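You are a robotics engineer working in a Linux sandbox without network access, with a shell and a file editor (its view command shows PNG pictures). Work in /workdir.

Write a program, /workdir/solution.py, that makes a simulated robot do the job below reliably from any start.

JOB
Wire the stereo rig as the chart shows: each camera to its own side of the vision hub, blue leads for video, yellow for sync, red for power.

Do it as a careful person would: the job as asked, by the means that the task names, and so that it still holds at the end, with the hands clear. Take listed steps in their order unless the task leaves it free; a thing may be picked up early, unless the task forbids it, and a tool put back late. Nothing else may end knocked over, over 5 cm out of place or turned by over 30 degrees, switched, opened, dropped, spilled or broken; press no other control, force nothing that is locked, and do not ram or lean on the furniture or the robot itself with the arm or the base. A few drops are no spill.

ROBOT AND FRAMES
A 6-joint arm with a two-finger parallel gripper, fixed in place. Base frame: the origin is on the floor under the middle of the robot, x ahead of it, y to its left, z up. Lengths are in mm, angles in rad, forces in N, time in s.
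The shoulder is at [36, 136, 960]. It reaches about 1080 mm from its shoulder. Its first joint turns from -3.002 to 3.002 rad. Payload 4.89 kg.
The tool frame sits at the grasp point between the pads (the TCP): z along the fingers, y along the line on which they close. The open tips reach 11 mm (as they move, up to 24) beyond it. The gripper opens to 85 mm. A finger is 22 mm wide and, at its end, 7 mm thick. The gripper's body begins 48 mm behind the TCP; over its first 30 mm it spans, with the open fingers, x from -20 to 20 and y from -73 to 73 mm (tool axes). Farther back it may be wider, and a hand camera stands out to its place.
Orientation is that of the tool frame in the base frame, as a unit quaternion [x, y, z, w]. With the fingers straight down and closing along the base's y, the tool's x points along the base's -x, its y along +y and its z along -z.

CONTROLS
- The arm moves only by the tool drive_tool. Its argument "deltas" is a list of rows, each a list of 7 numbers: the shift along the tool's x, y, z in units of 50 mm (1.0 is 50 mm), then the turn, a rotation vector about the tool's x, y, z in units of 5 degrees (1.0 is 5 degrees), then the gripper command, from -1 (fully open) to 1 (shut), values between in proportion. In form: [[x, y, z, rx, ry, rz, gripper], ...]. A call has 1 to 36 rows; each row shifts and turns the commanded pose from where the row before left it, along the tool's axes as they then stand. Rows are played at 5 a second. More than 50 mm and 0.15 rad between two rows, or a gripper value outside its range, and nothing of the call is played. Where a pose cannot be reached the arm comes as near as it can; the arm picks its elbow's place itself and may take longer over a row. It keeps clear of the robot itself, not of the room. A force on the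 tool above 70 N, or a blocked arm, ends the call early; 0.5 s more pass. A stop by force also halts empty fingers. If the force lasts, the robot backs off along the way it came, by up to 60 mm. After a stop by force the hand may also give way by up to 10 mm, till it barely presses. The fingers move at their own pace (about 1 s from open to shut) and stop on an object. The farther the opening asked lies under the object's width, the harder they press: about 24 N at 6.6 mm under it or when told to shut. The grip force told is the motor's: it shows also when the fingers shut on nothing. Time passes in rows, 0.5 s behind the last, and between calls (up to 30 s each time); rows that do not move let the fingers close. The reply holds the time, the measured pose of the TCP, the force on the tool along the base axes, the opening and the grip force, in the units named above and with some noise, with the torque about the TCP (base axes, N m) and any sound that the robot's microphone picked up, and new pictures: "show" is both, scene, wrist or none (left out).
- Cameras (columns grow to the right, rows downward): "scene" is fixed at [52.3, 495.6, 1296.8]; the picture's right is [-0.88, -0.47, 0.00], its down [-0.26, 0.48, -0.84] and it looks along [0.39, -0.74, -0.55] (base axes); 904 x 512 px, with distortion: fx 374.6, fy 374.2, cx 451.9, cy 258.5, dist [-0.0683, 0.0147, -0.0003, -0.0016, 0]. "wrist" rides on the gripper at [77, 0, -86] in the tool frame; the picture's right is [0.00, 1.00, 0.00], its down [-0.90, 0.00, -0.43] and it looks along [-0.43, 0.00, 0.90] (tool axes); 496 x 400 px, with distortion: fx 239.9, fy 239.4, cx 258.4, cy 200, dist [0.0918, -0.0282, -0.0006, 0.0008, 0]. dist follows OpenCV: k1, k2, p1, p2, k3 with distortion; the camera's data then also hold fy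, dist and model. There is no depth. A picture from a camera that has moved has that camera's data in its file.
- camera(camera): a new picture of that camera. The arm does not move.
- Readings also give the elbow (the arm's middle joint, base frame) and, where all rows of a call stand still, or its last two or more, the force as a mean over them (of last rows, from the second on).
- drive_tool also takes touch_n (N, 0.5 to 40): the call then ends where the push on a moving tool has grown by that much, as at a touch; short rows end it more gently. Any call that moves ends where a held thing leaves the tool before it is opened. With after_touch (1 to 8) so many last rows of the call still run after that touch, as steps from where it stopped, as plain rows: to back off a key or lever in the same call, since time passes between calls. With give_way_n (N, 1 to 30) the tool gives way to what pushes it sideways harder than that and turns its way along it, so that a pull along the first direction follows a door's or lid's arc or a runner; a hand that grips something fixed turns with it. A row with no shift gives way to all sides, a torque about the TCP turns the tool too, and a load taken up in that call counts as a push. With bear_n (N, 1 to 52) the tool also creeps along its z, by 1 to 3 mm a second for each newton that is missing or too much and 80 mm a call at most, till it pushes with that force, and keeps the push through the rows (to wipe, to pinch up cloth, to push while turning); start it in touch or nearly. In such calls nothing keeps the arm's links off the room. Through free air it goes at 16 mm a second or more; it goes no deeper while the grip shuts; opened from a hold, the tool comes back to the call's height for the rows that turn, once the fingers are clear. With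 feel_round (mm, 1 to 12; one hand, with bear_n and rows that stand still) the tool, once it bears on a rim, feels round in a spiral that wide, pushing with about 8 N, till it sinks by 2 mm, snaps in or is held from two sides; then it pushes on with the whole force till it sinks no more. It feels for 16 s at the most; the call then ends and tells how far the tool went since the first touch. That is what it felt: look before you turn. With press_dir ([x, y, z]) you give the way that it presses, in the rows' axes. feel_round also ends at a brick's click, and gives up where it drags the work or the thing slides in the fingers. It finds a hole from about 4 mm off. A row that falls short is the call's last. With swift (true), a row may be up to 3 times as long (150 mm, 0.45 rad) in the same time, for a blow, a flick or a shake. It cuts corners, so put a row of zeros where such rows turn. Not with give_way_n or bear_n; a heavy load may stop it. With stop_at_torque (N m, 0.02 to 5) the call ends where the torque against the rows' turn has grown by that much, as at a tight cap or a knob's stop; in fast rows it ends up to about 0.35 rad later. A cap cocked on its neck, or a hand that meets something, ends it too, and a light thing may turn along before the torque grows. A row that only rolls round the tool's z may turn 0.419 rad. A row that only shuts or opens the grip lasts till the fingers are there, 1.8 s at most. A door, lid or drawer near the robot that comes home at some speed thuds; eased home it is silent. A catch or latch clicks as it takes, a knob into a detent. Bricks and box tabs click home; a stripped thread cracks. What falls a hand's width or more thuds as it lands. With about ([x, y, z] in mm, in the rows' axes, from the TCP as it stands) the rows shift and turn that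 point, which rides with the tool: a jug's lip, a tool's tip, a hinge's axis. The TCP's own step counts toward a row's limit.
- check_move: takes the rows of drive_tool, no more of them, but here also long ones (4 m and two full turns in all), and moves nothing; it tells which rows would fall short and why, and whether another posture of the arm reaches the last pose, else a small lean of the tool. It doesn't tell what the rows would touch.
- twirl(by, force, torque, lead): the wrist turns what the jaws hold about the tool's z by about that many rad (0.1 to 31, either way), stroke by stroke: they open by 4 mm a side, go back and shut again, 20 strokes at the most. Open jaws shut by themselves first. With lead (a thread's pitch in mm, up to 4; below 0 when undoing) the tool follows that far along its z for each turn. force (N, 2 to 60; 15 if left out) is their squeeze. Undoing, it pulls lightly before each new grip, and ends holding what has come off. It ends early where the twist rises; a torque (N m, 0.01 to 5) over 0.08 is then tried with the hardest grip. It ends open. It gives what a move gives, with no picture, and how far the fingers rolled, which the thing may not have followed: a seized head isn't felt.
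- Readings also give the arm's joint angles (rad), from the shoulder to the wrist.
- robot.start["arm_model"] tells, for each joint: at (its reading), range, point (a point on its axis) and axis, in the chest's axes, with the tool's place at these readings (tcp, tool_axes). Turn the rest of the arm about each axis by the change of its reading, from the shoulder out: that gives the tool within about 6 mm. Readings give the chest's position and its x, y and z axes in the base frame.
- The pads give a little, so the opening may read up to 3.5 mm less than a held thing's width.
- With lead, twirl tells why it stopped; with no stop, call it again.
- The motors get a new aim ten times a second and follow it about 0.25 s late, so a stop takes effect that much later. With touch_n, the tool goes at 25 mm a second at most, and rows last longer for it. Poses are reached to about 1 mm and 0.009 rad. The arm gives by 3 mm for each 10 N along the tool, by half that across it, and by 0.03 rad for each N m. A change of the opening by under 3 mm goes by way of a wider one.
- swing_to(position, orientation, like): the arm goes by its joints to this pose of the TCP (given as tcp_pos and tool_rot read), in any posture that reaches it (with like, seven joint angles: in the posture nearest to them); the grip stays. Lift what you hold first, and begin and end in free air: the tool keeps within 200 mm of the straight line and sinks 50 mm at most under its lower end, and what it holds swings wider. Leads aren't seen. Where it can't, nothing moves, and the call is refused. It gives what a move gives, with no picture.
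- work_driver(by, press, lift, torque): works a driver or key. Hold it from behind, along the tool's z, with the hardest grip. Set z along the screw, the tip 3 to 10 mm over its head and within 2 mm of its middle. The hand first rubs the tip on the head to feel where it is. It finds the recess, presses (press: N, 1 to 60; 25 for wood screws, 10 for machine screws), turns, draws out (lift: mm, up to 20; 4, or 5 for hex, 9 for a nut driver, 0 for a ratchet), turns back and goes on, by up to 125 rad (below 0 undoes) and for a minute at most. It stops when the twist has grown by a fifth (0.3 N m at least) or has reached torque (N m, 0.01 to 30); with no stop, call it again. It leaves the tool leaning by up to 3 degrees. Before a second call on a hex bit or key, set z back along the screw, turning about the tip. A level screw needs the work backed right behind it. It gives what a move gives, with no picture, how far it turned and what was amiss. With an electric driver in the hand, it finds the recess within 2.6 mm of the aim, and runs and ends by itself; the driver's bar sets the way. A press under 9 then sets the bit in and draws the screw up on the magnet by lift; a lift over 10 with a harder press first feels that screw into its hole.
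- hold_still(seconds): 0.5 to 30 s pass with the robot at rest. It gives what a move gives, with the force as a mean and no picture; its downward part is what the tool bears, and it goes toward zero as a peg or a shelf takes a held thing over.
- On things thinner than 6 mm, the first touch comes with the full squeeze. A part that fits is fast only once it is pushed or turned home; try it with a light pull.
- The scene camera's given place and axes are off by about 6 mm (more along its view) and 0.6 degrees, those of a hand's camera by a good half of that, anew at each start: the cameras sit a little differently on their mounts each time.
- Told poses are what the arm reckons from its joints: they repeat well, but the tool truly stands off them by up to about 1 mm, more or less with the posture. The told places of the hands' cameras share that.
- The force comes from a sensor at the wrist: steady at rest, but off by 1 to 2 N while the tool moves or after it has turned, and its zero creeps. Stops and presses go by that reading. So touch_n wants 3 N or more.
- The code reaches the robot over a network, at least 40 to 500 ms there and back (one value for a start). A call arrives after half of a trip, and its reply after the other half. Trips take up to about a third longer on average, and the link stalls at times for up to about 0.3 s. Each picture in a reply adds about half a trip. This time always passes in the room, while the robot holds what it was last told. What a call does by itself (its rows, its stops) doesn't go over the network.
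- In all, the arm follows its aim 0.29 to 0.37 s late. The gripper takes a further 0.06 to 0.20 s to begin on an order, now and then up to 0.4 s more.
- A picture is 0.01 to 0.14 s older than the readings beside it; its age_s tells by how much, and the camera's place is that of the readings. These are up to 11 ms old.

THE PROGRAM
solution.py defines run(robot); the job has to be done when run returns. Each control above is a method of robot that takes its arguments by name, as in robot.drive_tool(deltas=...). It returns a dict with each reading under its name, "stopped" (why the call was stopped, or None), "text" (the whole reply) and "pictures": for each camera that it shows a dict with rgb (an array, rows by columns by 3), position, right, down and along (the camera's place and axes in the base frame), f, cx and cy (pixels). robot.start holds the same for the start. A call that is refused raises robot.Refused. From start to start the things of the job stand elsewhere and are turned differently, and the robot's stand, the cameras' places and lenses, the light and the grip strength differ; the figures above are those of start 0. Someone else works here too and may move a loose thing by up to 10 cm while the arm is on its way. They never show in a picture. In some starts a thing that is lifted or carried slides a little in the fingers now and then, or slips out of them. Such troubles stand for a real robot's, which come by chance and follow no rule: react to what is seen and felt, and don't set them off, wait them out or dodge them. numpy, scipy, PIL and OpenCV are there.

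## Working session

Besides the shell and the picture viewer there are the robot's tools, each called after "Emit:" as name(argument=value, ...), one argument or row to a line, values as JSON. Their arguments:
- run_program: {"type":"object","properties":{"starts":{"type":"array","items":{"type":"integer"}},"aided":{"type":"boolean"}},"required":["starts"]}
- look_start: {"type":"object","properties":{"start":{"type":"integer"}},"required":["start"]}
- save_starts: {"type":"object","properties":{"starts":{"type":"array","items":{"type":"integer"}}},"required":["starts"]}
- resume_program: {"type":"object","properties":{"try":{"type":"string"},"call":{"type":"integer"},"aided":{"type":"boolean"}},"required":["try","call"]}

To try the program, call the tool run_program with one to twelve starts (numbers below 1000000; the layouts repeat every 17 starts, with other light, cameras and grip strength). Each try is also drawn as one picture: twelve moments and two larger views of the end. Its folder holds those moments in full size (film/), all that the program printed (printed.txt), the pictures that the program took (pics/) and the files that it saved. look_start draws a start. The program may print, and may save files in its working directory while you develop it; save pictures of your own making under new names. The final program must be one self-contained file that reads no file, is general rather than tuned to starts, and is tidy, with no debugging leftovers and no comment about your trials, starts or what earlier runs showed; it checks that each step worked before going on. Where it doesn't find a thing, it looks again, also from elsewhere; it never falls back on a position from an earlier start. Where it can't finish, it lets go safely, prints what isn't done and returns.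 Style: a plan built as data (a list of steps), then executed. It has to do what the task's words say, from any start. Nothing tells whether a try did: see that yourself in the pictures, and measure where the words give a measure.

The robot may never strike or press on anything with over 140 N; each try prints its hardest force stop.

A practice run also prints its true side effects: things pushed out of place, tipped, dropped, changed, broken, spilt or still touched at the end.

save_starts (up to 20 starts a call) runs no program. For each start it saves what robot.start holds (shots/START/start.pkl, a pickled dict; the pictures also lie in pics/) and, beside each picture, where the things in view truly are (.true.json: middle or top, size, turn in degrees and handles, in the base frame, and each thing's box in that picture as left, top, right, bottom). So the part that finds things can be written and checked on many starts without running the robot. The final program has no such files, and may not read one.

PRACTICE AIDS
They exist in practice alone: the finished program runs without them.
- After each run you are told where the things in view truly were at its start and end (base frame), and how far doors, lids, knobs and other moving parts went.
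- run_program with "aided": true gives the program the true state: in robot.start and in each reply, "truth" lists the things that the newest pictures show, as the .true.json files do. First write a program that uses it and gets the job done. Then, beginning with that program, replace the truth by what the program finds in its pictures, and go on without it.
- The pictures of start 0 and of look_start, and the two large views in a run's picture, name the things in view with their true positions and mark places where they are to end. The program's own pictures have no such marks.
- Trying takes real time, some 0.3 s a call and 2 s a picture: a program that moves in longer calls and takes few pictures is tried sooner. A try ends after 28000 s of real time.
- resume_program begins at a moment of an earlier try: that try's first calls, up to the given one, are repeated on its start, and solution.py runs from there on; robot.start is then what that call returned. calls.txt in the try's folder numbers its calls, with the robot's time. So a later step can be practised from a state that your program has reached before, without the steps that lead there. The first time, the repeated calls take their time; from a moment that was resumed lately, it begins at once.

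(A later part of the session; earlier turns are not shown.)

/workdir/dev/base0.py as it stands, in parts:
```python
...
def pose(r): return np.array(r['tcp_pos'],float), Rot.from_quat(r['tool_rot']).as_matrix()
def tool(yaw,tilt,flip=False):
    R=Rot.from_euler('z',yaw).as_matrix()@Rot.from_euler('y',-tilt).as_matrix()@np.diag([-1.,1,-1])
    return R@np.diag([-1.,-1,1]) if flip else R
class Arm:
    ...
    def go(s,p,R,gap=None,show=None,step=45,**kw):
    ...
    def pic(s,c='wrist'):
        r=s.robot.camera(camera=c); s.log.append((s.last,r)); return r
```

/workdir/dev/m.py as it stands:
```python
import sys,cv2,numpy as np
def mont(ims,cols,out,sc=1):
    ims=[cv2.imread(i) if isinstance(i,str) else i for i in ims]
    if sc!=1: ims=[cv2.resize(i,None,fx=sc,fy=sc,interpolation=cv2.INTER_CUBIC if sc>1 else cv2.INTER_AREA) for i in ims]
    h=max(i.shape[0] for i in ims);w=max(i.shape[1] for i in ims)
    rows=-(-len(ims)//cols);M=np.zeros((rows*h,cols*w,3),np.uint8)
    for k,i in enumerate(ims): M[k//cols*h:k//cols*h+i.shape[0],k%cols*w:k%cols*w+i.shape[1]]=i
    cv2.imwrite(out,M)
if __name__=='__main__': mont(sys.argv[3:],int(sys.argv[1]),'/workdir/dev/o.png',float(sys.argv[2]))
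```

View /workdir/dev/o.png

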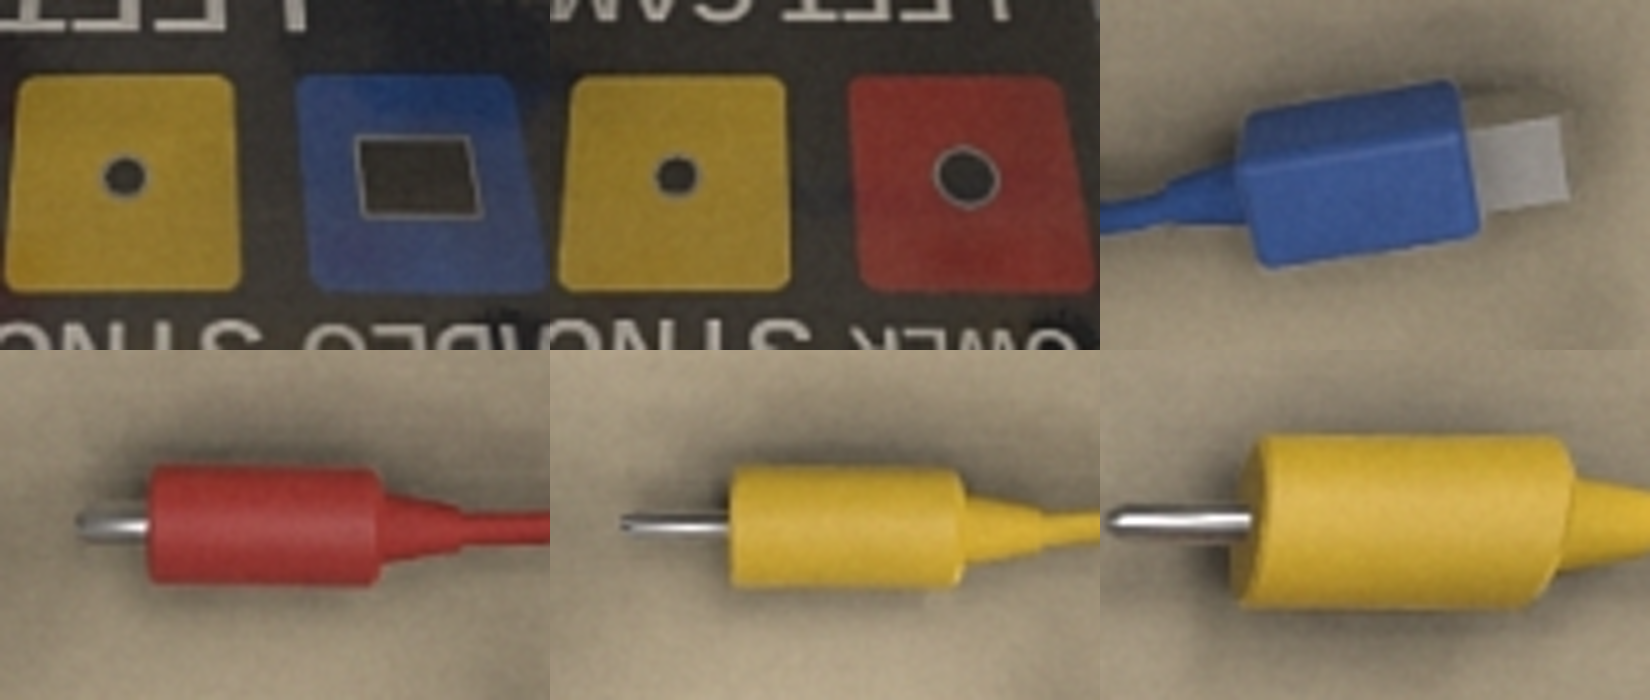

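```bash
cd /workdir; cat > dev/tri.py <<'E'
import pickle,numpy as np,cv2
from scipy.spatial.transform import Rotation as Rot
from scipy.optimize import least_squares
log=pickle.load(open('runs/002_start0/log.pkl','rb'))
def und(p,uv):
    K=np.array([[p['f'],0,p['cx']],[0,p['fy'],p['cy']],[0,0,1]])
    return cv2.undistortPointsIter(np.array(uv,float).reshape(-1,1,2),K,np.array(p['dist']),None,None,(3,30,1e-9)).reshape(-1,2)
obs=[]
for k,(r,c) in enumerate(log[:8]):
    p=c['pictures']['wrist'];rgb=p['rgb'].astype(float)
    Rc=np.array([p['right'],p['down'],p['along']]).T
    Rt=Rot.from_quat(r['tool_rot']).as_matrix()
    print(k,np.round(Rt.T@(p['position']-r['tcp_pos']),2),np.round(Rot.from_matrix(Rt.T@Rc).as_rotvec(),4),p['age_s'],r['tool_rot'])
    hsv=cv2.cvtColor(p['rgb'],cv2.COLOR_RGB2HSV).astype(int);h,s,v=hsv.transpose(2,0,1)
    for nm,m in dict(r=((h<8)|(h>170))&(s>110),y=(h>15)&(h<35)&(s>130),b=(h>95)&(h<125)&(s>90)).items():
        cs,hi=cv2.findContours((m&(v>50)).astype(np.uint8),cv2.RETR_CCOMP,cv2.CHAIN_APPROX_NONE)
        for i,cn in enumerate(cs):
            if hi[0][i][3]>=0 and cv2.contourArea(cn)>8 and cv2.contourArea(cs[hi[0][i][3]])>100:
                M=cv2.moments(cn);uv=[M['m10']/M['m00'],M['m01']/M['m00']]
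                n=und(p,uv)[0];d=Rc@[*n,1];X=p['position']+d*(775-p['position'][2])/d[2]
                obs.append((k,nm,n,p['position'],Rc,X,und(p,cs[hi[0][i][3]]),und(p,cn)))
ids=[];pts=[]
for o in obs:
    for j,(nm,X) in enumerate(pts):
        if nm==o[1] and abs(X[1]-o[5][1])<14 and abs(X[0]-o[5][0])<40: ids.append(j);break
    else: ids.append(len(pts));pts.append((o[1],o[5]))
def res(x):
    out=[x[:3]/10,x[3:6]*30];dR=Rot.from_rotvec(x[3:6]).as_matrix();P=x[6:].reshape(-1,3)
    for o,j in zip(obs,ids):
        q=dR.T@(o[4].T@(P[j]-o[3])-x[:3]);out.append((q[:2]/q[2]-o[2])*240)
    return np.concatenate(out)
s=least_squares(res,np.r_[np.zeros(6),np.ravel([p[1] for p in pts])],loss='soft_l1',f_scale=.5)
print(s.x[:6].round(4),np.abs(s.fun[6:]).mean());print(s.fun[6:].round(1))
P=s.x[6:].reshape(-1,3)
for j in np.argsort(P[:,1]): print(pts[j][0],P[j].round(2),ids.count(j))
dR=Rot.from_rotvec(s.x[3:6]).as_matrix()
for o,j in zip(obs,ids):
    if o[0] in (2,3,7):
        C=o[3]+o[4]@s.x[:3]
        for cn in o[6:8]:
            d=np.c_[cn,np.ones(len(cn))]@(o[4]@dR).T;X=C+d*((P[j,0]-C[0])/d[:,:1])-P[j]
            print(o[1],X.min(0)[1:].round(1),X.max(0)[1:].round(1),end=' ')
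        print()
E
python3 dev/tri.py
```

```text
0 [ 77.3  -0.2 -86.9] [-0.3478 -0.3484  1.5422] 0.025 [0.0, 1.0, 0.0, 0.0]
1 [ 77.91  -0.1  -85.67] [-0.3488 -0.3507  1.5425] 0.032 [0.0, 0.967, 0.0, 0.256]
2 [ 76.88  -0.47 -86.9 ] [-0.3502 -0.3477  1.5423] 0.028 [0.001, 0.965, 0.001, 0.261]
3 [ 7.703e+01 -3.000e-02 -8.710e+01] [-0.35   -0.3519  1.5444] 0.022 [-0.001, 0.966, -0.001, 0.258]
4 [ 76.79  -1.04 -87.22] [-0.3482 -0.3474  1.5399] 0.043 [0.216, 0.973, -0.019, 0.086]
5 [ 7.696e+01 -6.000e-02 -8.728e+01] [-0.3457 -0.3481  1.5435] 0.025 [-0.216, 0.972, 0.02, 0.087]
6 [ 76.66  -0.27 -87.41] [-0.3458 -0.3484  1.5397] 0.034 [0.172, 0.97, -0.031, 0.172]
7 [ 76.69  -0.31 -87.15] [-0.3475 -0.348   1.5426] 0.042 [-0.001, 0.966, 0.0, 0.259]
[ 8.0980e-01  1.3635e+00 -8.2000e-03 -2.6000e-03  5.1000e-03  3.0000e-04] 0.11328058958086135
[ 0.4 -0.2  0.2 -0.4  0.1  0.8 -0.1 -0.2 -0.2  0.   0.  -0.  -0.  -0.
  0.2 -0.3 -0.1 -0.2 -0.  -0.1 -0.  -0.   0.  -0.  -0.   0.2  0.   0.
 -0.   0.   0.  -0.  -0.2  0.4  0.  -0.1  0.1  0.7  0.  -0.  -0.   0.
 -0.1 -0.   0.1  0.2 -0.   0.3  0.2 -0.3 -0.1  0.   0.  -0.3  0.  -0.2
  0.1  0.  -0.   0.   0.  -0.2  0.1  0.  -0.  -0.1 -0.   0.1 -0.   0.
 -0.   0.1 -0.1  0.4 -0.   0. ]
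r [ 779.51 -169.86  781.88] 2
y [ 813.59 -144.18  782.08] 1
y [ 779.35 -134.62  781.96] 2
b [780.77 -99.17 781.45] 1
b [779.    10.51 782.28] 3
y [779.43  45.43 781.85] 4
r [779.47  80.41 781.85] 5
r [779.53 120.48 781.78] 5
y [779.02 155.54 781.91] 4
b [774.72 187.77 786.62] 2
b [777.82 201.32 790.46] 1
b [779.15 300.21 782.41] 2
y [779.49 335.29 781.86] 2
y [784.7  348.89 784.74] 1
r [778.87 370.31 782.24] 3
r [-13.8 -13.7] [14.1 13.9] r [-4.6 -4.2] [4.4 4.6] 
r [-13.6 -14.1] [13.9 13.6] r [-4.5 -4.3] [4.7 4.3] 
y [-14.  -14.2] [14.3 14.1] y [-3.6 -3.2] [3.7 3.4] 
y [-14.1 -13.9] [13.9 13.7] y [-3.3 -3.7] [3.3 3.2] 
b [-24.2 -21.7] [3.2 4.9] b [-1.2 -0.8] [1.1 0.9] 
r [-13.9 -14.2] [13.9 13.7] r [-4.7 -4.6] [4.5 4.2] 
y [-28.5 -19.5] [0.8 9.5] y [-0.7 -2.9] [0.7 2.8] 
y [-14.1 -14. ] [14.1 13.9] y [-3.5 -3.8] [3.8 3.3] 
b [-13.4 -13.9] [13.5 12.7] b [-8.  -6.4] [8.3 6.2] 
r [-14.1 -13.6] [14.3 13.6] r [-4.3 -4.8] [4.5 4.1] 
y [-11.9 -33.3] [23.3  0.8] y [-4.1 -0.8] [4.1 0.8] 
y [-14.1 -13.5] [14.1 13.8] y [-3.6 -3.3] [3.4 3.6] 
b [-13.6 -13. ] [13.2 13.2] b [-8.  -6.7] [8.2 5.9] 
b [-13.7 -13.1] [13.  12.5] b [-8.5 -7.1] [8.3 6.1] 
```

```bash
cd /workdir; cat dev/base0.py > solution.py; cat >> solution.py <<'E'
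def plugs(r,col):
    return [(t['centre'],t['yaw'],t['tilt']) for t in r['truth']['things'] if 'plug' in t['name'] and col in t['name']] if isinstance(r['truth'],dict) else [(t['centre'],t['yaw'],t['tilt']) for t in r['truth'] if 'plug' in t['name'] and col in t['name']]
def run(robot):
    a=Arm(robot); d=np.radians
    def still(n=2):
        a.last=robot.drive_tool(deltas=[[0]*6+[a.g]]*n); print('still',a.last['tcp_pos'],a.last['tool_rot'],a.last['contact_force'],a.last['finger_gap'],a.last['finger_force'])
    a.go([570,50,800],tool(0,0),gap=15); still(); still()
    a.go([570,50,755],tool(0,0),touch_n=4,step=2); print(a.last['text']); still(); still()
    a.go([570,50,800],tool(0,0),gap=28)
    for col,c,yaw,pin,sock in (('yellow',[559,156,747.5],269,14,[779.4,155.5,781.9]),('blue',[608,-28,747.5],100,13,[779.4,10.5,781.9]),('red',[629,118,747.5],269,10,[779.4,120.5,781.9])):
        th=d(20); R=tool(d(yaw),th); u=np.array([np.cos(d(yaw)),np.sin(d(yaw)),0])
        front=np.array(c)+u*((pin+38)/2-pin)
        tip=front-u*15; tip[2]=740+1.5+11*np.sin(th)
        P=tip-R[:,2]*24
        a.go(P+[0,0,60],R,gap=28); a.go(P+[0,0,20],R); a.pic(); a.go(P,R,step=5); still(); a.pic()
        a.g=1; still(1); still(); r=a.pic(); print(plugs(r,col))
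        P,R=pose(a.last); ft=R.T@(front-P)
        a.go(P+[0,0,60],R,step=15); r=a.pic(); print(plugs(r,col))
        R2=tool(0,th); S=np.array(sock)
        a.go(S-[pin+30,0,0]-R2@ft,R2,step=20); r=a.pic(); a.pic('scene'); print(plugs(r,col))
        a.go(S-[pin+4,0,0]-R2@ft,R2,step=10); still(); r=a.pic(); print(plugs(r,col))
        a.go(S+[3,0,0]-R2@ft,R2,step=2,touch_n=6); print(a.last['text']); still(); r=a.pic(); print(plugs(r,col))
        a.last=robot.drive_tool(deltas=[[0]*6+[1]]*5,bear_n=20,feel_round=3,press_dir=(R2.T@[1,0,0]).tolist()); print(a.last['text'], a.last.keys()); still(); r=a.pic(); print(plugs(r,col))
        a.g=1-2*23/85; still(1); still(); P,R=pose(a.last)
        a.go(P-R[:,2]*60,R,step=15); r=a.pic(); r=a.pic('scene'); print(plugs(r,col))
    pickle.dump(a.log,open('log.pkl','wb'))
E
```

```text
(no output)
```

Emit:
run_program(
  starts=[0],
  aided=true,
)

```text
start 0: the program ran to its end; ended at 126 s after 91 calls; force stops 0; side effects: none; picture: runs/003_start0/film.png
truly, at the start (base frame, mm): yellow sync lead middle [563.0, 327.0, 743.0]; yellow sync plug middle [559.0, 156.0, 747.0], turned 179.0 degrees; yellow sync plug middle [567.0, 497.0, 747.0], turned -1.0 degrees; red power lead middle [634.0, 286.0, 743.0]; red power plug middle [629.0, 118.0, 747.0], turned 179.0 degrees; red power plug middle [637.0, 455.0, 747.0], turned -1.0 degrees; blue video lead middle [698.0, 366.0, 743.0]; blue video plug middle [749.0, 204.0, 747.0], turned -163.0 degrees; blue video plug middle [647.0, 528.0, 747.0], turned 17.0 degrees; blue video lead middle [638.0, -196.0, 743.0]; blue video plug middle [608.0, -28.0, 747.0], turned 10.0 degrees; blue video plug middle [668.0, -363.0, 747.0], turned -170.0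 degrees; yellow sync lead middle [755.0, -163.0, 743.0]; yellow sync plug middle [752.0, 8.0, 747.0], turned 1.0 degrees; yellow sync plug middle [758.0, -333.0, 747.0], turned -179.0 degrees; red power lead middle [735.0, -45.0, 743.0]
truly, at the end (base frame, mm): yellow sync lead middle [641.0, 246.0, 754.0]; yellow sync plug middle [768.0, 155.0, 780.0], turned -90.0 degrees; yellow sync plug middle [571.0, 398.0, 748.0], turned 17.0 degrees; red power lead middle [662.0, 226.0, 754.0]; red power plug middle [766.0, 120.0, 780.0], turned -90.0 degrees; red power plug middle [630.0, 388.0, 748.0], turned 0.0 degrees; blue video lead middle [698.0, 366.0, 743.0]; blue video plug middle [749.0, 204.0, 747.0], turned -163.0 degrees; blue video plug middle [647.0, 528.0, 747.0], turned 17.0 degrees; blue video lead middle [663.0, -93.0, 754.0]; blue video plug middle [767.0, 10.0, 781.0], turned -90.0 degrees; blue video plug middle [639.0, -257.0, 747.0], turned -176.0 degrees; yellow sync lead middle [755.0, -163.0, 743.0]; yellow sync plug middle [752.0, 8.0, 747.0], turned 1.0 degrees; yellow sync plug middle [758.0, -333.0, 747.0], turned -179.0 degrees; red power lead middle [735.0, -45.0, 743.0]
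, 0.1] 15.2 23.6
[([751.0, 121.0, 781.0], -91.0, 90), ([630.0, 392.0, 748.0], -2.0, 90)]
go [758.8 120.4 801.4] -> [751.2, 120.1, 800.9] 0.0057 stopped in row 7: the force on the tool changed by as much as was asked; the commanded pose now lies on the row's line, as far along as the tool got [1.7, 0.3, -0.3] 14.9 110.3
t: 110.3
tcp_pos: [751.2, 120.1, 800.9]
tool_rot: [0.001, 0.985, 0.0, 0.171]
contact_force: [1.7, 0.3, -0.3]
ft_torque: [-0.05, -0.15, -0.03]
finger_gap: 14.9
finger_force: 23.3
joint angles: [-0.023, 0.66, 0.0, 1.784, 2.789, 1.564, -0.017]
elbow: [320.9, 0.9, 1296.0]
joints allow a turn about the tool's z of: [2.967, -2.967]
chest position: [0.1, 0.3, 960.0]
chest axes: [[1.0, 0.0, -0.0001], [0.0, 1.0, 0.0], [0.0001, 0.0, 1.0]]
stopped in row 7: the force on the tool changed by as much as was asked; the commanded pose now lies on the row's line, as far along as the tool got
still [751.2, 120.1, 800.9] [0.001, 0.985, 0.0, 0.171] [1.8, 0.2, 0.0] 14.9 23.4
[([760.0, 120.0, 781.0], -90.0, 88), ([630.0, 389.0, 748.0], -1.0, 90)]
t: 119.4
tcp_pos: [760.3, 120.4, 801.0]
tool_rot: [0.0, 0.993, -0.004, 0.114]
contact_force: [0.2, 0.0, -1.0]
mean force: [-8.84, -0.19, -0.5]
ft_torque: [0.05, 0.06, 0.02]
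finger_gap: 14.9
finger_force: 23.6
joint angles: [-0.019, 0.681, 0.0, 1.672, 2.581, 1.573, -0.017]
elbow: [327.9, 2.1, 1290.1]
joints allow a turn about the tool's z of: [2.967, -2.967]
the tool went since the first touch: [8.4, 0.2, -0.3]
chest position: [0.1, 0.3, 960.0]
chest axes: [[1.0, 0.0, -0.0001], [0.0, 1.0, 0.0], [0.0001, 0.0, 1.0]]
heard: snap
stopped in row 5: it sank and bears again, or is held from two sides; the commanded pose is now the measured one dict_keys(['stopped', 'text', 't', 'tcp_pos', 'tool_rot', 'contact_force', 'mean force', 'ft_torque', 'finger_gap', 'finger_force', 'joint angles', 'elbow', "joints allow a turn about the tool's z of", 'the tool went since the first touch', 'chest position', 'chest axes', 'heard', 'stopped in row 5', 'truth', 'pictures'])
still [760.3, 120.4, 801.0] [0.0, 0.993, -0.004, 0.114] [0.1, -0.2, -0.4] 14.9 23.8
[([766.0, 120.0, 780.0], -90.0, 90), ([630.0, 388.0, 748.0], 0.0, 90)]
still [760.3, 120.4, 801.0] [0.0, 0.993, -0.004, 0.114] [-0.3, 0.3, 0.5] 22.9 0.1
still [760.3, 120.4, 801.0] [0.0, 0.993, -0.004, 0.114] [-0.5, 0.2, 0.3] 22.9 0.1
go [746.7 120.9 859.4] -> [746.7, 121.1, 858.5] 0.0 None [-0.1, -0.2, 0.0] 22.9 125.5
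[([766.0, 120.0, 780.0], -90.0, 90), ([630.0, 388.0, 748.0], 0.0, 90)]
```

```bash
cd /workdir; grep -v -E '^(chest|joint|elbow|t:|ft_t|finger_|tcp_pos|tool_rot|contact_f|stopped)' runs/003_start0/printed.txt | cut -c1-150 | head -75; python3 dev/m.py 4 0.9 $(ls runs/003_start0/pics/*wrist.png | sed -n '3,10p;12,19p')
```

```text
go [570.  50. 800.] -> [569.9, 49.5, 799.6] 0.0063 None [-0.7, 0.4, 0.8] 15.2 2.4
still [569.9, 49.8, 799.9] [0.0, 1.0, 0.0, 0.0] [-0.8, 0.6, 0.4] 15.2 0.0
still [569.8, 49.8, 799.9] [0.0, 1.0, 0.0, -0.001] [-0.4, 0.6, 0.3] 15.2 0.1
go [570.  50. 755.] -> [570.0, 50.1, 764.1] 0.002 stopped in row 20: the force on the tool changed by as much as was asked; the commanded pose now lie
still [570.0, 50.1, 764.1] [0.0, 1.0, 0.0, -0.001] [0.4, -1.2, -0.2] 15.2 0.0
still [570.0, 50.1, 764.1] [0.0, 1.0, 0.0, -0.001] [0.3, -0.7, -0.3] 15.2 0.0
go [570.  50. 800.] -> [570.0, 50.2, 800.1] 0.002 None [0.3, -0.7, -0.6] 28.5 13.9
go [559.2 167.2 827.8] -> [559.0, 167.2, 828.0] 0.0066 None [0.9, 0.4, 0.3] 28.5 17.3
go [559.2 167.2 787.8] -> [559.0, 167.5, 787.7] 0.009 None [0.5, 0.8, 1.0] 28.5 18.4
go [559.2 167.2 767.8] -> [559.8, 167.2, 767.6] 0.0037 None [0.8, 0.3, 0.3] 28.5 20.5
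still [559.9, 167.3, 767.7] [0.702, 0.691, -0.124, 0.124] [1.2, 0.2, 0.4] 28.5 0.1
still [559.9, 167.3, 767.7] [0.702, 0.691, -0.124, 0.124] [1.3, 0.3, 0.5] 14.9 23.3
still [559.9, 167.3, 767.7] [0.702, 0.691, -0.124, 0.124] [1.3, 0.3, 0.5] 14.9 23.9
[([560.0, 156.0, 748.0], 179.0, 90), ([567.0, 497.0, 747.0], -1.0, 90), ([752.0, 8.0, 747.0], 1.0, 90), ([758.0, -333.0, 747.0], -179.0, 90)]
go [559.9 167.3 827.7] -> [559.7, 166.4, 827.9] 0.0023 None [1.1, 0.4, -0.2] 14.9 27.1
[([560.0, 155.0, 808.0], 179.0, 90), ([568.0, 490.0, 748.0], 0.0, 90), ([752.0, 8.0, 747.0], 1.0, 90), ([758.0, -333.0, 747.0], -179.0, 90)]
go [712.2 156.3 802.2] -> [712.6, 156.7, 802.5] 0.0053 None [-0.8, -0.3, -0.2] 15.2 30.8
[([723.0, 156.0, 782.0], -91.0, 90), ([567.0, 421.0, 748.0], 8.0, 90), ([752.0, 8.0, 747.0], 1.0, 90), ([758.0, -333.0, 747.0], -179.0, 90)]
go [738.2 156.3 802.2] -> [737.6, 156.4, 801.8] 0.0064 None [-0.6, -0.1, -1.0] 15.2 33.1
still [737.7, 156.5, 801.8] [0.002, 0.985, 0.0, 0.17] [-0.2, -0.7, -0.6] 15.2 23.7
[([748.0, 156.0, 781.0], -91.0, 89), ([568.0, 410.0, 748.0], 13.0, 90), ([752.0, 8.0, 747.0], 1.0, 90), ([758.0, -333.0, 747.0], -179.0, 90)]
go [759.2 156.3 802.2] -> [749.4, 155.5, 801.0] 0.0098 stopped in row 8: the force on the tool changed by as much as was asked; the commanded pose now
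still [748.7, 155.4, 801.0] [0.001, 0.985, 0.001, 0.171] [0.9, -2.1, -2.4] 14.9 23.4
[([760.0, 155.0, 781.0], -91.0, 88), ([569.0, 404.0, 748.0], 17.0, 90), ([752.0, 8.0, 747.0], 1.0, 90), ([758.0, -333.0, 747.0], -179.0, 90)]
mean force: [-8.51, -1.75, -1.13]
the tool went since the first touch: [7.8, -0.5, -0.9]
heard: snap
still [758.9, 155.3, 800.3] [-0.005, 0.989, 0.003, 0.147] [0.1, 0.8, 0.0] 14.9 23.6
[([768.0, 155.0, 780.0], -90.0, 91), ([570.0, 398.0, 748.0], 17.0, 90), ([752.0, 8.0, 747.0], 1.0, 90), ([758.0, -333.0, 747.0], -179.0, 90)]
still [758.9, 155.3, 800.3] [-0.006, 0.989, 0.002, 0.148] [0.2, 0.4, 0.0] 22.9 0.2
still [758.9, 155.3, 800.3] [-0.006, 0.989, 0.002, 0.148] [0.0, 0.2, 0.1] 22.9 0.1
go [741.3 155.  857.7] -> [741.6, 154.9, 858.0] 0.0 None [0.3, -0.4, 0.1] 22.9 49.9
[([768.0, 155.0, 780.0], -90.0, 91), ([570.0, 398.0, 748.0], 17.0, 90), ([752.0, 8.0, 747.0], 1.0, 90), ([758.0, -333.0, 747.0], -179.0, 90)]
go [609.9 -38.5 827.8] -> [610.2, -39.5, 827.3] 0.0108 None [-0.6, -1.3, -1.4] 27.6 54.2
go [609.9 -38.5 787.8] -> [610.5, -38.6, 788.3] 0.0024 None [-0.4, -1.0, -1.0] 27.6 55.3
go [609.9 -38.5 767.8] -> [609.3, -38.8, 767.5] 0.0044 None [-1.1, 0.0, -1.0] 27.6 57.6
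still [609.4, -38.8, 767.6] [0.754, -0.634, -0.132, -0.11] [-1.3, -0.2, -1.0] 27.6 0.0
still [609.4, -38.8, 767.6] [0.754, -0.634, -0.132, -0.11] [-1.1, -0.6, -0.8] 16.1 24.2
still [609.4, -38.8, 767.6] [0.754, -0.634, -0.132, -0.11] [-1.1, -0.2, -1.1] 16.1 24.0
[([749.0, 204.0, 747.0], -163.0, 90), ([647.0, 528.0, 747.0], 17.0, 90), ([608.0, -29.0, 748.0], 10.0, 90), ([668.0, -363.0, 747.0], -170.0, 90)]
go [609.4 -38.8 827.6] -> [609.3, -38.6, 827.1] 0.0 None [-0.9, -1.1, -1.5] 16.1 64.2
[([749.0, 204.0, 747.0], -163.0, 90), ([647.0, 528.0, 747.0], 17.0, 90), ([607.0, -29.0, 807.0], 10.0, 90), ([668.0, -361.0, 747.0], -169.0, 90)]
go [712.9  11.  801.9] -> [713.2, 11.6, 802.1] 0.0068 None [-0.1, -0.7, -0.6] 16.1 68.1
[([749.0, 204.0, 747.0], -163.0, 90), ([647.0, 528.0, 747.0], 17.0, 90), ([724.0, 11.0, 782.0], -89.0, 90), ([640.0, -264.0, 747.0], -169.0, 90)]
go [738.9  11.  801.9] -> [738.7, 10.2, 801.9] 0.0048 None [-0.4, 0.5, -1.0] 16.1 70.4
still [738.6, 10.1, 802.0] [0.002, 0.985, 0.0, 0.175] [-0.4, 0.4, -0.7] 16.1 23.9
[([749.0, 204.0, 747.0], -163.0, 90), ([647.0, 528.0, 747.0], 17.0, 90), ([749.0, 10.0, 782.0], -90.0, 90), ([639.0, -261.0, 747.0], -171.0, 90)]
go [758.9  11.  801.9] -> [753.0, 10.4, 800.7] 0.0045 stopped in row 10: the force on the tool changed by as much as was asked; the commanded pose now
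still [753.0, 10.4, 800.8] [0.003, 0.985, 0.0, 0.173] [3.9, -0.7, -2.6] 16.1 23.8
[([749.0, 204.0, 747.0], -163.0, 90), ([647.0, 528.0, 747.0], 17.0, 90), ([763.0, 10.0, 781.0], -90.0, 89), ([639.0, -258.0, 747.0], -175.0, 90)]
mean force: [-9.32, -0.41, 0.51]
the tool went since the first touch: [4.5, -0.4, 0.1]
heard: snap
still [757.6, 10.1, 800.8] [-0.002, 0.987, 0.001, 0.161] [-0.7, 0.1, 0.0] 16.1 23.7
[([749.0, 204.0, 747.0], -163.0, 90), ([647.0, 528.0, 747.0], 17.0, 90), ([767.0, 10.0, 781.0], -90.0, 88), ([639.0, -257.0, 747.0], -176.0, 90)]
still [757.7, 10.1, 800.9] [-0.002, 0.987, 0.001, 0.161] [0.2, 0.2, 0.5] 23.2 0.1
still [757.6, 10.1, 800.8] [-0.002, 0.987, 0.001, 0.161] [0.3, 0.0, 0.6] 23.2 0.2
go [738.5   9.9 857.7] -> [738.7, 10.0, 858.2] 0.0 None [0.6, 0.0, 0.1] 23.2 86.3
[([749.0, 204.0, 747.0], -163.0, 90), ([647.0, 528.0, 747.0], 17.0, 90), ([767.0, 10.0, 781.0], -90.0, 88), ([639.0, -257.0, 747.0], -176.0, 90)]
go [629.2 127.2 827.8] -> [629.3, 126.8, 828.0] 0.0031 None [2.2, 0.5, 1.3] 27.9 90.4
go [629.2 127.2 787.8] -> [629.1, 127.7, 787.5] 0.0057 None [2.0, 0.7, 2.0] 27.9 91.5
go [629.2 127.2 767.8] -> [628.9, 127.5, 766.9] 0.0061 None [1.9, 0.4, 2.3] 27.9 93.6
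still [629.0, 127.5, 767.1] [0.703, 0.691, -0.121, 0.121] [1.7, 0.2, 2.0] 27.9 0.1
still [629.0, 127.5, 767.1] [0.703, 0.691, -0.121, 0.121] [1.7, 0.3, 2.2] 14.9 23.1
still [629.0, 127.5, 767.1] [0.703, 0.691, -0.121, 0.121] [1.8, 0.3, 2.2] 14.9 24.0
[([629.0, 118.0, 748.0], 179.0, 90), ([637.0, 455.0, 747.0], -1.0, 90)]
go [629.  127.5 827.1] -> [628.8, 127.4, 827.5] 0.0 None [2.3, 0.1, 1.1] 14.9 100.3
[([629.0, 118.0, 808.0], 179.0, 90), ([637.0, 446.0, 748.0], -2.0, 90)]
go [715.8 120.4 801.4] -> [716.6, 119.5, 801.8] 0.0048 None [0.7, 0.1, -0.2] 15.2 104.1
[([726.0, 120.0, 782.0], -91.0, 90), ([631.0, 400.0, 748.0], -4.0, 90)]
go [741.8 120.4 801.4] -> [741.2, 121.0, 800.3] 0.0057 None [0.4, -0.6, 0.2] 15.2 106.4
still [741.2, 121.0, 800.5] [0.0, 0.985, 0.001, 0.171] [1.0, -0.4, 0.1] 15.2 23.6
[([751.0, 121.0, 781.0], -91.0, 90), ([630.0, 392.0, 748.0], -2.0, 90)]
go [758.8 120.4 801.4] -> [751.2, 120.1, 800.9] 0.0057 stopped in row 7: the force on the tool changed by as much as was asked; the commanded pose now
still [751.2, 120.1, 800.9] [0.001, 0.985, 0.0, 0.171] [1.8, 0.2, 0.0] 14.9 23.4
```

View /workdir/dev/o.png

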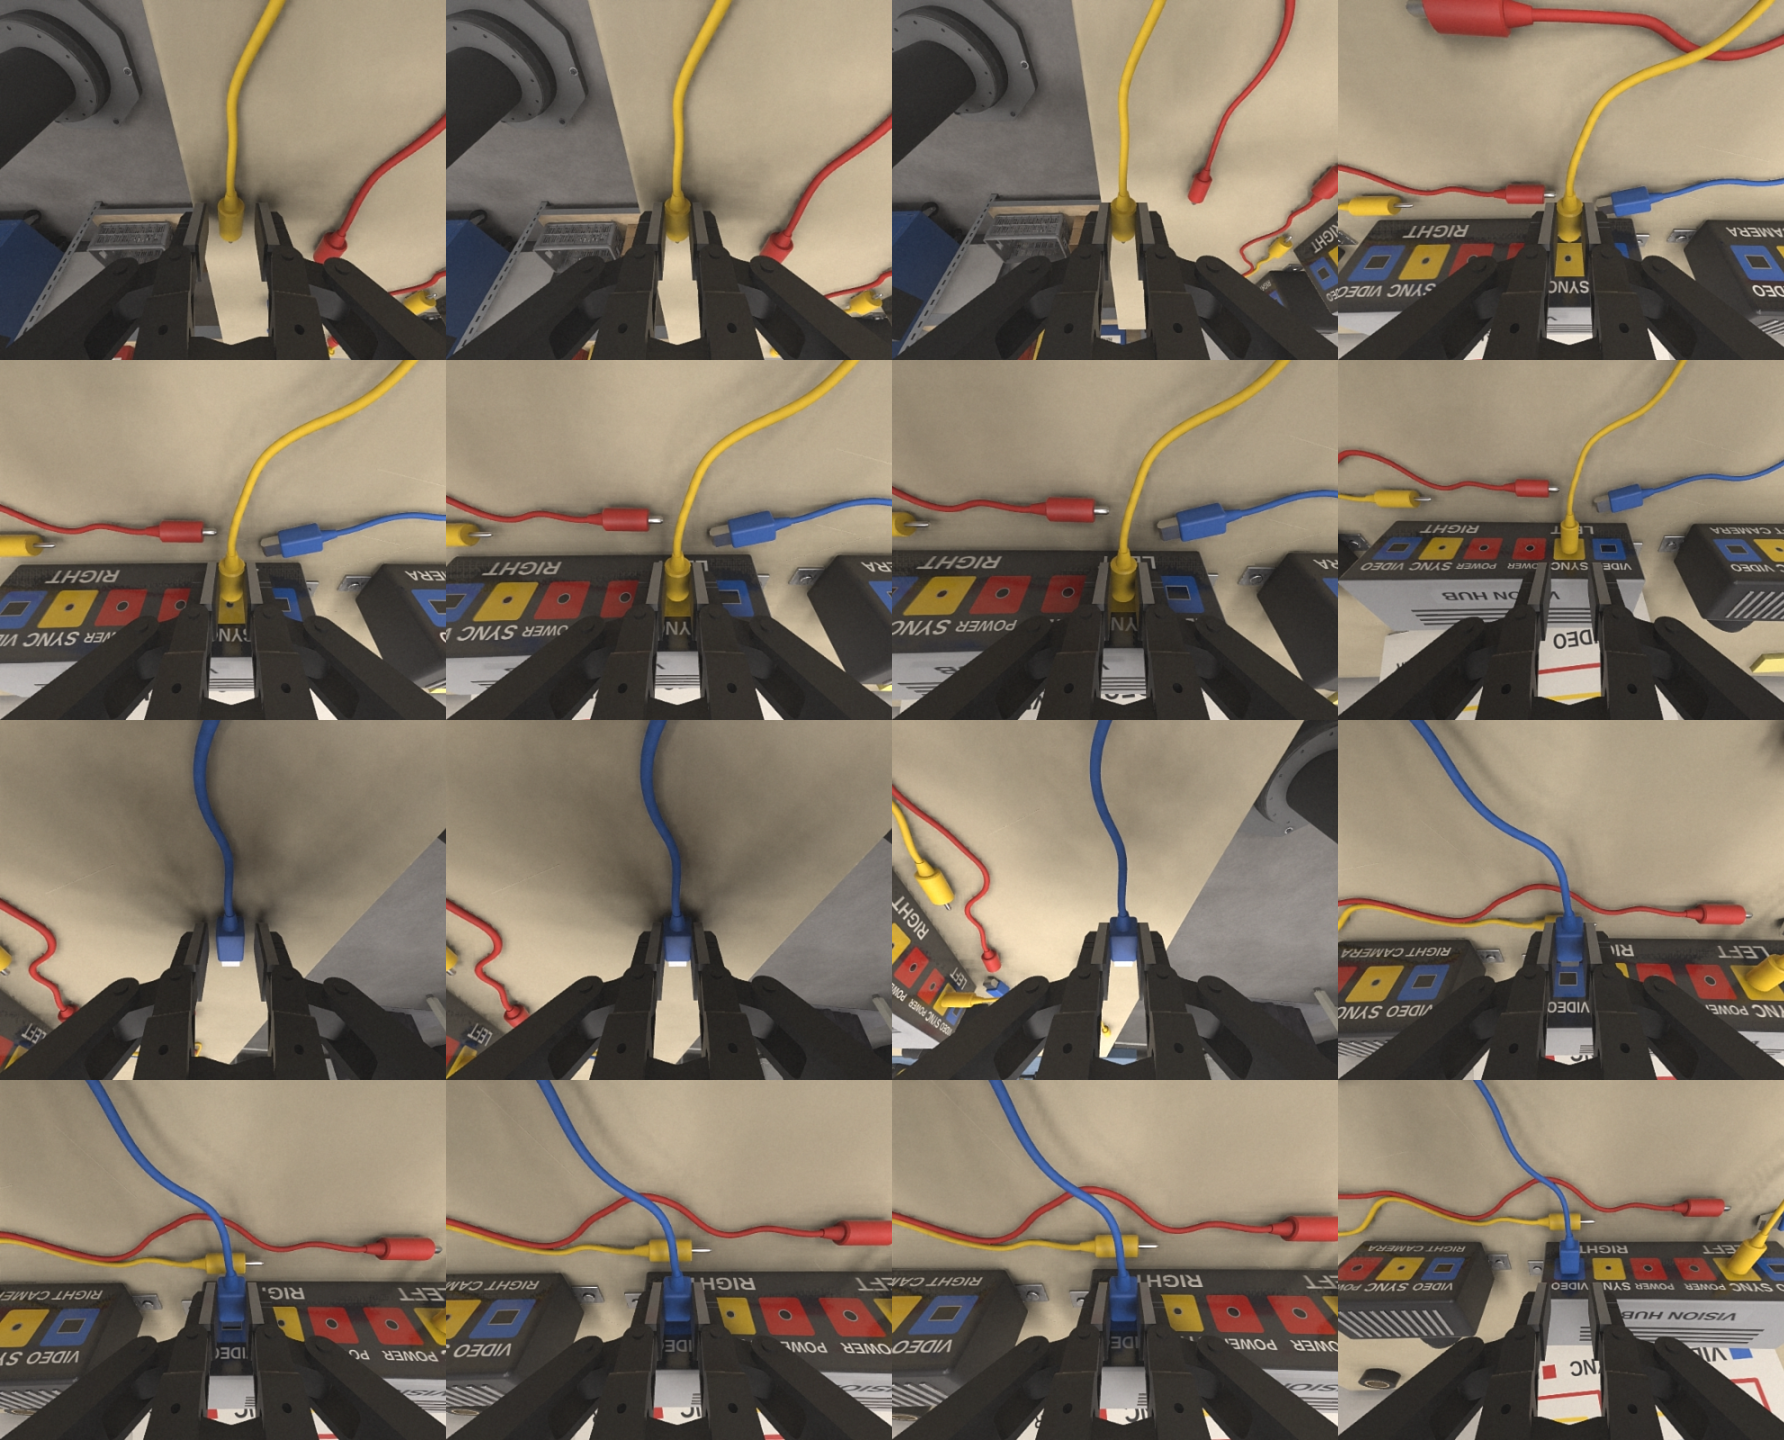

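```bash
cd /workdir
cat dev/base0.py | sed "s/^        print('go'.*$//" > solution.py; cat >> solution.py <<'E'
def plugs(r,col):
    T=r['truth']['things'] if isinstance(r['truth'],dict) else r['truth']
    return [(t['centre'],t['yaw'],t['tilt']) for t in T if 'plug' in t['name'] and col in t['name'] and t['centre'][2]>760]
def run(robot):
    a=Arm(robot); d=np.radians
    def still(n=2):
        a.last=robot.drive_tool(deltas=[[0]*6+[a.g]]*n)
    for col,c,yaw,pin,sock in (('yellow',[559,156,747.5],269,14,[780,155.2,781.5]),('blue',[608,-28,747.5],100,13,[780,10.2,781.5])):
        th=d(15); R=tool(d(yaw),th); u=np.array([np.cos(d(yaw)),np.sin(d(yaw)),0])
        front=np.array(c)+u*((pin+38)/2-pin)
        tip=front-u*17; tip[2]=740+1.2+11*np.sin(th)
        P=tip-R[:,2]*24
        a.go(P+[0,0,30],R,gap=28); a.go(P,R,step=8); a.go(P,R)
        a.g=1; still(1); print(a.last['finger_force'])
        P,R=pose(a.last); ft=R.T@(front-P); ft[1]=0
        a.go(P+[0,0,60],R,step=15)
        R2=tool(0,th); S=np.array(sock)
        def rep(s):
            P,R=pose(a.last); print(s,(P+R@ft-S).round(1),a.last['contact_force'],a.last.get('mean force'),a.last.get('heard'),(a.last['stopped'] or '')[:40],a.last['tool_rot'][3],a.last['t'])
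        a.go(S-[pin+20,0,0]-R2@ft,R2,step=20)
        for dy,dz in ((0,0),(1,0),(2,0),(3,0),(-2,0),(-3,0),(0,-1),(0,-2),(0,-3),(0,1),(0,2),(0,3)):
            a.go(S-[pin+3,-dy,-dz]-R2@ft,R2,step=5);a.go(S-[pin+3,-dy,-dz]-R2@ft,R2,step=5)
            a.go(S-[pin-4,-dy,-dz]-R2@ft,R2,step=1.5,touch_n=4); rep(f'{col} {dy} {dz}')
            P,R=pose(a.last); a.go(P-[7,0,0],R,step=4)
        r=a.pic(); print(plugs(r,col))
        if col=='yellow':
            a.go(S-[pin+3,0,0]-R2@ft,R2,step=5)
            for x in range(-pin+2,5,2):
                a.go(S+[x,0,0]-R2@ft,R2,step=2); rep(f'push {x}')
            r=a.pic(); print(plugs(r,col))
            for i in range(8):
                a.last=robot.drive_tool(deltas=[[*(R2.T@[-1,0,0]/50),0,0,0,1]]); rep('pull')
        else:
            a.go(S-[pin+2,2,2]-R2@ft,R2,step=5)
            a.last=robot.drive_tool(deltas=[[0]*6+[1]]*5,bear_n=16,feel_round=4,press_dir=(R2.T@[1,0,0]).tolist(),about=ft.tolist()); rep('feel')
        r=a.pic(); print(plugs(r,col))
        a.g=1-2*23/85; still(1); P,R=pose(a.last)
        a.go(P-R[:,2]*60,R,step=15)
E
```

```text
(no output)
```

Emit:
run_program(
  starts=[0,17],
  aided=true,
)

```text
start 0: the program ran to its end; ended at 198 s after 137 calls; force stops 0; side effects: none; picture: runs/004_start0/film.png
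truly, at the start (base frame, mm): yellow sync lead middle [563.0, 327.0, 743.0]; yellow sync plug middle [559.0, 156.0, 747.0], turned 179.0 degrees; yellow sync plug middle [567.0, 497.0, 747.0], turned -1.0 degrees; red power lead middle [634.0, 286.0, 743.0]; red power plug middle [629.0, 118.0, 747.0], turned 179.0 degrees; red power plug middle [637.0, 455.0, 747.0], turned -1.0 degrees; blue video lead middle [698.0, 366.0, 743.0]; blue video plug middle [749.0, 204.0, 747.0], turned -163.0 degrees; blue video plug middle [647.0, 528.0, 747.0], turned 17.0 degrees; blue video lead middle [638.0, -196.0, 743.0]; blue video plug middle [608.0, -28.0, 747.0], turned 10.0 degrees; blue video plug middle [668.0, -363.0, 747.0], turned -170.0 degrees; yellow sync lead middle [755.0, -163.0, 743.0]; yellow sync plug middle [752.0, 8.0, 747.0], turned 1.0 degrees; yellow sync plug middle [758.0, -333.0, 747.0], turned -179.0 degrees; red power lead middle [735.0, -45.0, 743.0]
truly, at the end (base frame, mm): yellow sync lead middle [642.0, 249.0, 754.0]; yellow sync plug middle [768.0, 155.0, 780.0], turned -90.0 degrees; yellow sync plug middle [571.0, 402.0, 748.0], turned 17.0 degrees; red power lead middle [634.0, 286.0, 743.0]; red power plug middle [629.0, 118.0, 747.0], turned 179.0 degrees; red power plug middle [637.0, 455.0, 747.0], turned -1.0 degrees; blue video lead middle [698.0, 366.0, 743.0]; blue video plug middle [749.0, 204.0, 747.0], turned -163.0 degrees; blue video plug middle [647.0, 528.0, 747.0], turned 17.0 degrees; blue video lead middle [662.0, -93.0, 754.0]; blue video plug middle [765.0, 10.0, 781.0], turned -90.0 degrees; blue video plug middle [641.0, -258.0, 747.0], turned -175.0 degrees; yellow sync lead middle [755.0, -163.0, 743.0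]; yellow sync plug middle [752.0, 8.0, 747.0], turned 1.0 degrees; yellow sync plug middle [758.0, -333.0, 747.0], turned -179.0 degrees; red power lead middle [735.0, -45.0, 743.0]
h -10 [-10.   -0.1  -0.2] [-2.4, 1.2, -2.2] None None  0.126 82.6
push -8 [-8.8 -0.1  0.7] [-3.8, 0.2, -2.0] None None  0.13 83.7
push -6 [-6.1 -0.3  0.6] [-3.4, 0.1, -1.9] None None  0.133 85.0
push -4 [-4.7 -0.   0.3] [-7.8, -0.1, -0.4] None None  0.129 86.3
push -2 [-2.3  0.1 -0.8] [-7.9, -0.4, 0.3] None None  0.129 87.6
push 0 [-0.   0.1 -0.7] [-8.2, 0.6, -1.8] None snap  0.129 88.9
push 2 [ 0.5  0.  -0.4] [-12.1, 0.9, -0.8] None None  0.131 90.2
push 4 [2.6 0.1 1.5] [-15.5, -0.4, 0.3] None None  0.129 91.5
[([768.0, 155.0, 780.0], -90.0, 90)]
pull [2.6 0.1 1.5] [-15.5, -0.5, 0.4] None None  0.129 93.0
pull [2.6 0.1 1.6] [-11.3, -1.4, 0.0] None None  0.131 94.1
pull [2.5 0.1 1.6] [-8.5, -0.6, -0.4] None None  0.132 95.2
pull [2.5 0.1 1.7] [-3.3, -0.7, -1.4] None None  0.134 96.3
pull [2.5 0.1 1.8] [-0.5, 0.3, -1.6] None None  0.136 97.4
pull [2.5 0.  2. ] [2.2, 1.7, -2.0] None None  0.138 98.5
pull [2.4 0.  2.1] [6.3, 0.9, -2.6] None None  0.14 99.7
pull [ 2.2 -0.2  2.7] [8.3, 1.5, -2.2] None None  0.141 100.7
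[([768.0, 155.0, 780.0], -90.0, 89)]
24.1
blue 0 0 [-10.7   0.4  -0.8] [-0.1, -0.3, -2.5] None None stopped in row 5: the force on the tool  0.131 122.3
blue 1 0 [-9.3  0.2 -0.6] [-1.9, 0.5, -2.2] None None  0.128 127.7
blue 2 0 [-11.7   1.   -0.2] [-1.1, -2.1, -0.5] None None stopped in row 5: the force on the tool  0.131 133.0
blue 3 0 [-12.3   2.9  -1. ] [-1.2, 0.1, 0.1] None None stopped in row 5: the force on the tool  0.13 140.0
blue -2 0 [-10.8  -0.7  -0.7] [0.1, 1.1, 0.5] None None stopped in row 5: the force on the tool  0.13 145.7
blue -3 0 [-12.4  -3.7  -0.8] [-1.1, 0.1, -0.1] None None stopped in row 5: the force on the tool  0.133 151.1
blue 0 -1 [-11.1   0.   -1.1] [0.4, -0.3, -0.3] None None stopped in row 5: the force on the tool  0.133 156.7
blue 0 -2 [-11.1   0.5  -2. ] [-0.4, -0.1, -0.7] None None stopped in row 6: the force on the tool  0.131 162.2
blue 0 -3 [-10.2  -0.1  -2. ] [-0.3, 0.6, 0.0] None None stopped in row 5: the force on the tool  0.133 167.7
blue 0 1 [-10.   -0.2  -1.1] [-1.4, 0.8, -3.0] None None  0.13 173.0
blue 0 2 [-10.7  -0.3  -0.1] [-0.2, -0.1, -4.0] None None stopped in row 5: the force on the tool  0.127 178.7
blue 0 3 [-10.5   0.5   2.4] [-0.5, -0.3, -1.3] None None stopped in row 5: the force on the tool  0.129 184.1
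[([749.0, 10.0, 784.0], -90.0, 83)]
feel [-1.6 -0.2  0.9] [0.4, -0.1, -1.2] [-7.3, 0.84, 0.6] None stopped in row 5: it sank and bears agai 0.131 194.6
[([765.0, 10.0, 782.0], -90.0, 85)]

start 17: the program ran to its end; ended at 171 s after 137 calls; force stops 0; side effects: none; picture: runs/004_start17/film.png
truly, at the start (base frame, mm): yellow sync lead middle [563.0, 327.0, 743.0]; yellow sync plug middle [559.0, 156.0, 747.0], turned 179.0 degrees; yellow sync plug middle [567.0, 497.0, 747.0], turned -1.0 degrees; red power lead middle [634.0, 286.0, 743.0]; red power plug middle [629.0, 118.0, 747.0], turned 179.0 degrees; red power plug middle [637.0, 455.0, 747.0], turned -1.0 degrees; blue video lead middle [698.0, 366.0, 743.0]; blue video plug middle [749.0, 204.0, 747.0], turned -163.0 degrees; blue video plug middle [647.0, 528.0, 747.0], turned 17.0 degrees; blue video lead middle [638.0, -196.0, 743.0]; blue video plug middle [608.0, -28.0, 747.0], turned 10.0 degrees; blue video plug middle [668.0, -363.0, 747.0], turned -170.0 degrees; yellow sync lead middle [755.0, -163.0, 743.0]; yellow sync plug middle [752.0, 8.0, 747.0], turned 1.0 degrees; yellow sync plug middle [758.0, -333.0, 747.0], turned -179.0 degrees; red power lead middle [735.0, -45.0, 743.0]
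truly, at the end (base frame, mm): yellow sync lead middle [642.0, 247.0, 753.0]; yellow sync plug middle [768.0, 155.0, 780.0], turned -90.0 degrees; yellow sync plug middle [572.0, 400.0, 748.0], turned 17.0 degrees; red power lead middle [634.0, 286.0, 743.0]; red power plug middle [629.0, 118.0, 747.0], turned 179.0 degrees; red power plug middle [637.0, 455.0, 747.0], turned -1.0 degrees; blue video lead middle [698.0, 366.0, 743.0]; blue video plug middle [749.0, 204.0, 747.0], turned -163.0 degrees; blue video plug middle [647.0, 528.0, 747.0], turned 17.0 degrees; blue video lead middle [664.0, -93.0, 754.0]; blue video plug middle [767.0, 10.0, 781.0], turned -90.0 degrees; blue video plug middle [641.0, -257.0, 747.0], turned -175.0 degrees; yellow sync lead middle [755.0, -163.0, 743.0]; yellow sync plug middle [752.0, 8.0, 747.0], turned 1.0 degrees; red power lead middle [735.0, -45.0, 743.0]; red power plug middle [739.0, 123.0, 747.0], turned -1.0 degrees
   0.1  -0.5] [-4.5, 0.6, 1.5] None None  0.129 72.0
push -10 [-9.6 -0.4  1.1] [-2.8, -0.7, 0.3] None None  0.131 73.1
push -8 [-7.  -0.3  0.6] [-3.3, -1.9, 2.4] None None  0.131 74.1
push -6 [-6.7 -0.3  0.2] [-5.3, -1.2, 2.8] None None  0.131 75.0
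push -4 [-5.3 -0.3 -0.3] [-7.6, -2.8, 2.6] None None  0.131 76.1
push -2 [-2.1 -0.4 -0.8] [-8.4, -2.7, 3.4] None None  0.129 77.2
push 0 [ 0.1 -0.1 -0.6] [-9.5, -4.2, 1.5] None snap  0.128 78.4
push 2 [ 0.1 -0.2 -0.6] [-15.2, -5.2, 1.0] None None  0.128 79.3
push 4 [ 0.7 -0.3 -0.8] [-24.4, -5.2, 2.3] None None  0.122 80.4
[([768.0, 155.0, 780.0], -90.0, 90)]
pull [ 0.9 -0.2 -0.8] [-19.9, -5.7, 1.4] None None  0.124 81.4
pull [ 0.9 -0.2 -0.8] [-19.5, -5.6, 1.6] None None  0.124 82.3
pull [ 0.8 -0.3 -1. ] [-15.4, -5.0, 0.4] None None  0.126 83.3
pull [ 0.9 -0.3 -0.9] [-12.7, -6.0, 0.3] None None  0.128 84.2
pull [ 0.8 -0.3 -0.9] [-7.4, -5.0, -1.8] None None  0.129 85.1
pull [ 0.7 -0.3 -1. ] [-2.4, -4.0, -2.4] None None  0.13 86.1
pull [ 0.5 -0.5 -1.2] [0.5, -4.9, -3.0] None None  0.132 87.0
pull [ 0.5 -0.5 -1.1] [2.3, -3.0, -3.3] None None  0.133 87.9
[([768.0, 155.0, 780.0], -90.0, 91)]
30.8
blue 0 0 [-9.7  0.  -0.9] [-2.2, -2.3, -1.0] None None  0.128 107.6
blue 1 0 [-11.6   0.6   0.1] [-1.2, -0.7, -0.6] None None stopped in row 5: the force on the tool  0.128 112.5
blue 2 0 [-12.1   2.   -0.4] [-0.3, -1.0, -0.4] None None stopped in row 5: the force on the tool  0.13 117.1
blue 3 0 [-12.2   2.7   0. ] [-1.2, -0.3, -0.6] None None stopped in row 5: the force on the tool  0.131 121.8
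blue -2 0 [-9.4 -1.  -0.7] [-2.2, 1.5, -1.8] None None  0.129 126.9
blue -3 0 [-12.1  -3.5  -0.2] [-1.1, 0.0, -1.0] None None stopped in row 5: the force on the tool  0.131 131.6
blue 0 -1 [-10.4  -0.1  -0.9] [0.2, 0.6, 1.5] None None stopped in row 5: the force on the tool  0.131 136.4
blue 0 -2 [-10.2  -0.3  -1.1] [0.1, -0.6, 0.0] None None stopped in row 5: the force on the tool  0.129 141.2
blue 0 -3 [-10.6   0.1  -2.9] [-0.9, -0.2, -0.3] None None stopped in row 5: the force on the tool  0.131 146.2
blue 0 1 [-10.1  -0.5  -0.1] [-0.5, 0.6, -1.2] None None stopped in row 5: the force on the tool  0.134 151.2
blue 0 2 [-9.  -0.2  0.7] [-3.1, 0.7, -1.8] None None  0.128 155.9
blue 0 3 [-10.9  -0.8   2.5] [-2.7, 0.2, -1.2] None None  0.129 160.6
[([750.0, 10.0, 784.0], -90.0, 87)]
feel [ 0.9 -0.7 -0.4] [-1.9, -0.4, 1.3] [-6.36, 0.72, 1.41] snap stopped in row 5: it sank and bears agai 0.124 167.5
[([767.0, 10.0, 781.0], -90.0, 87)]
```

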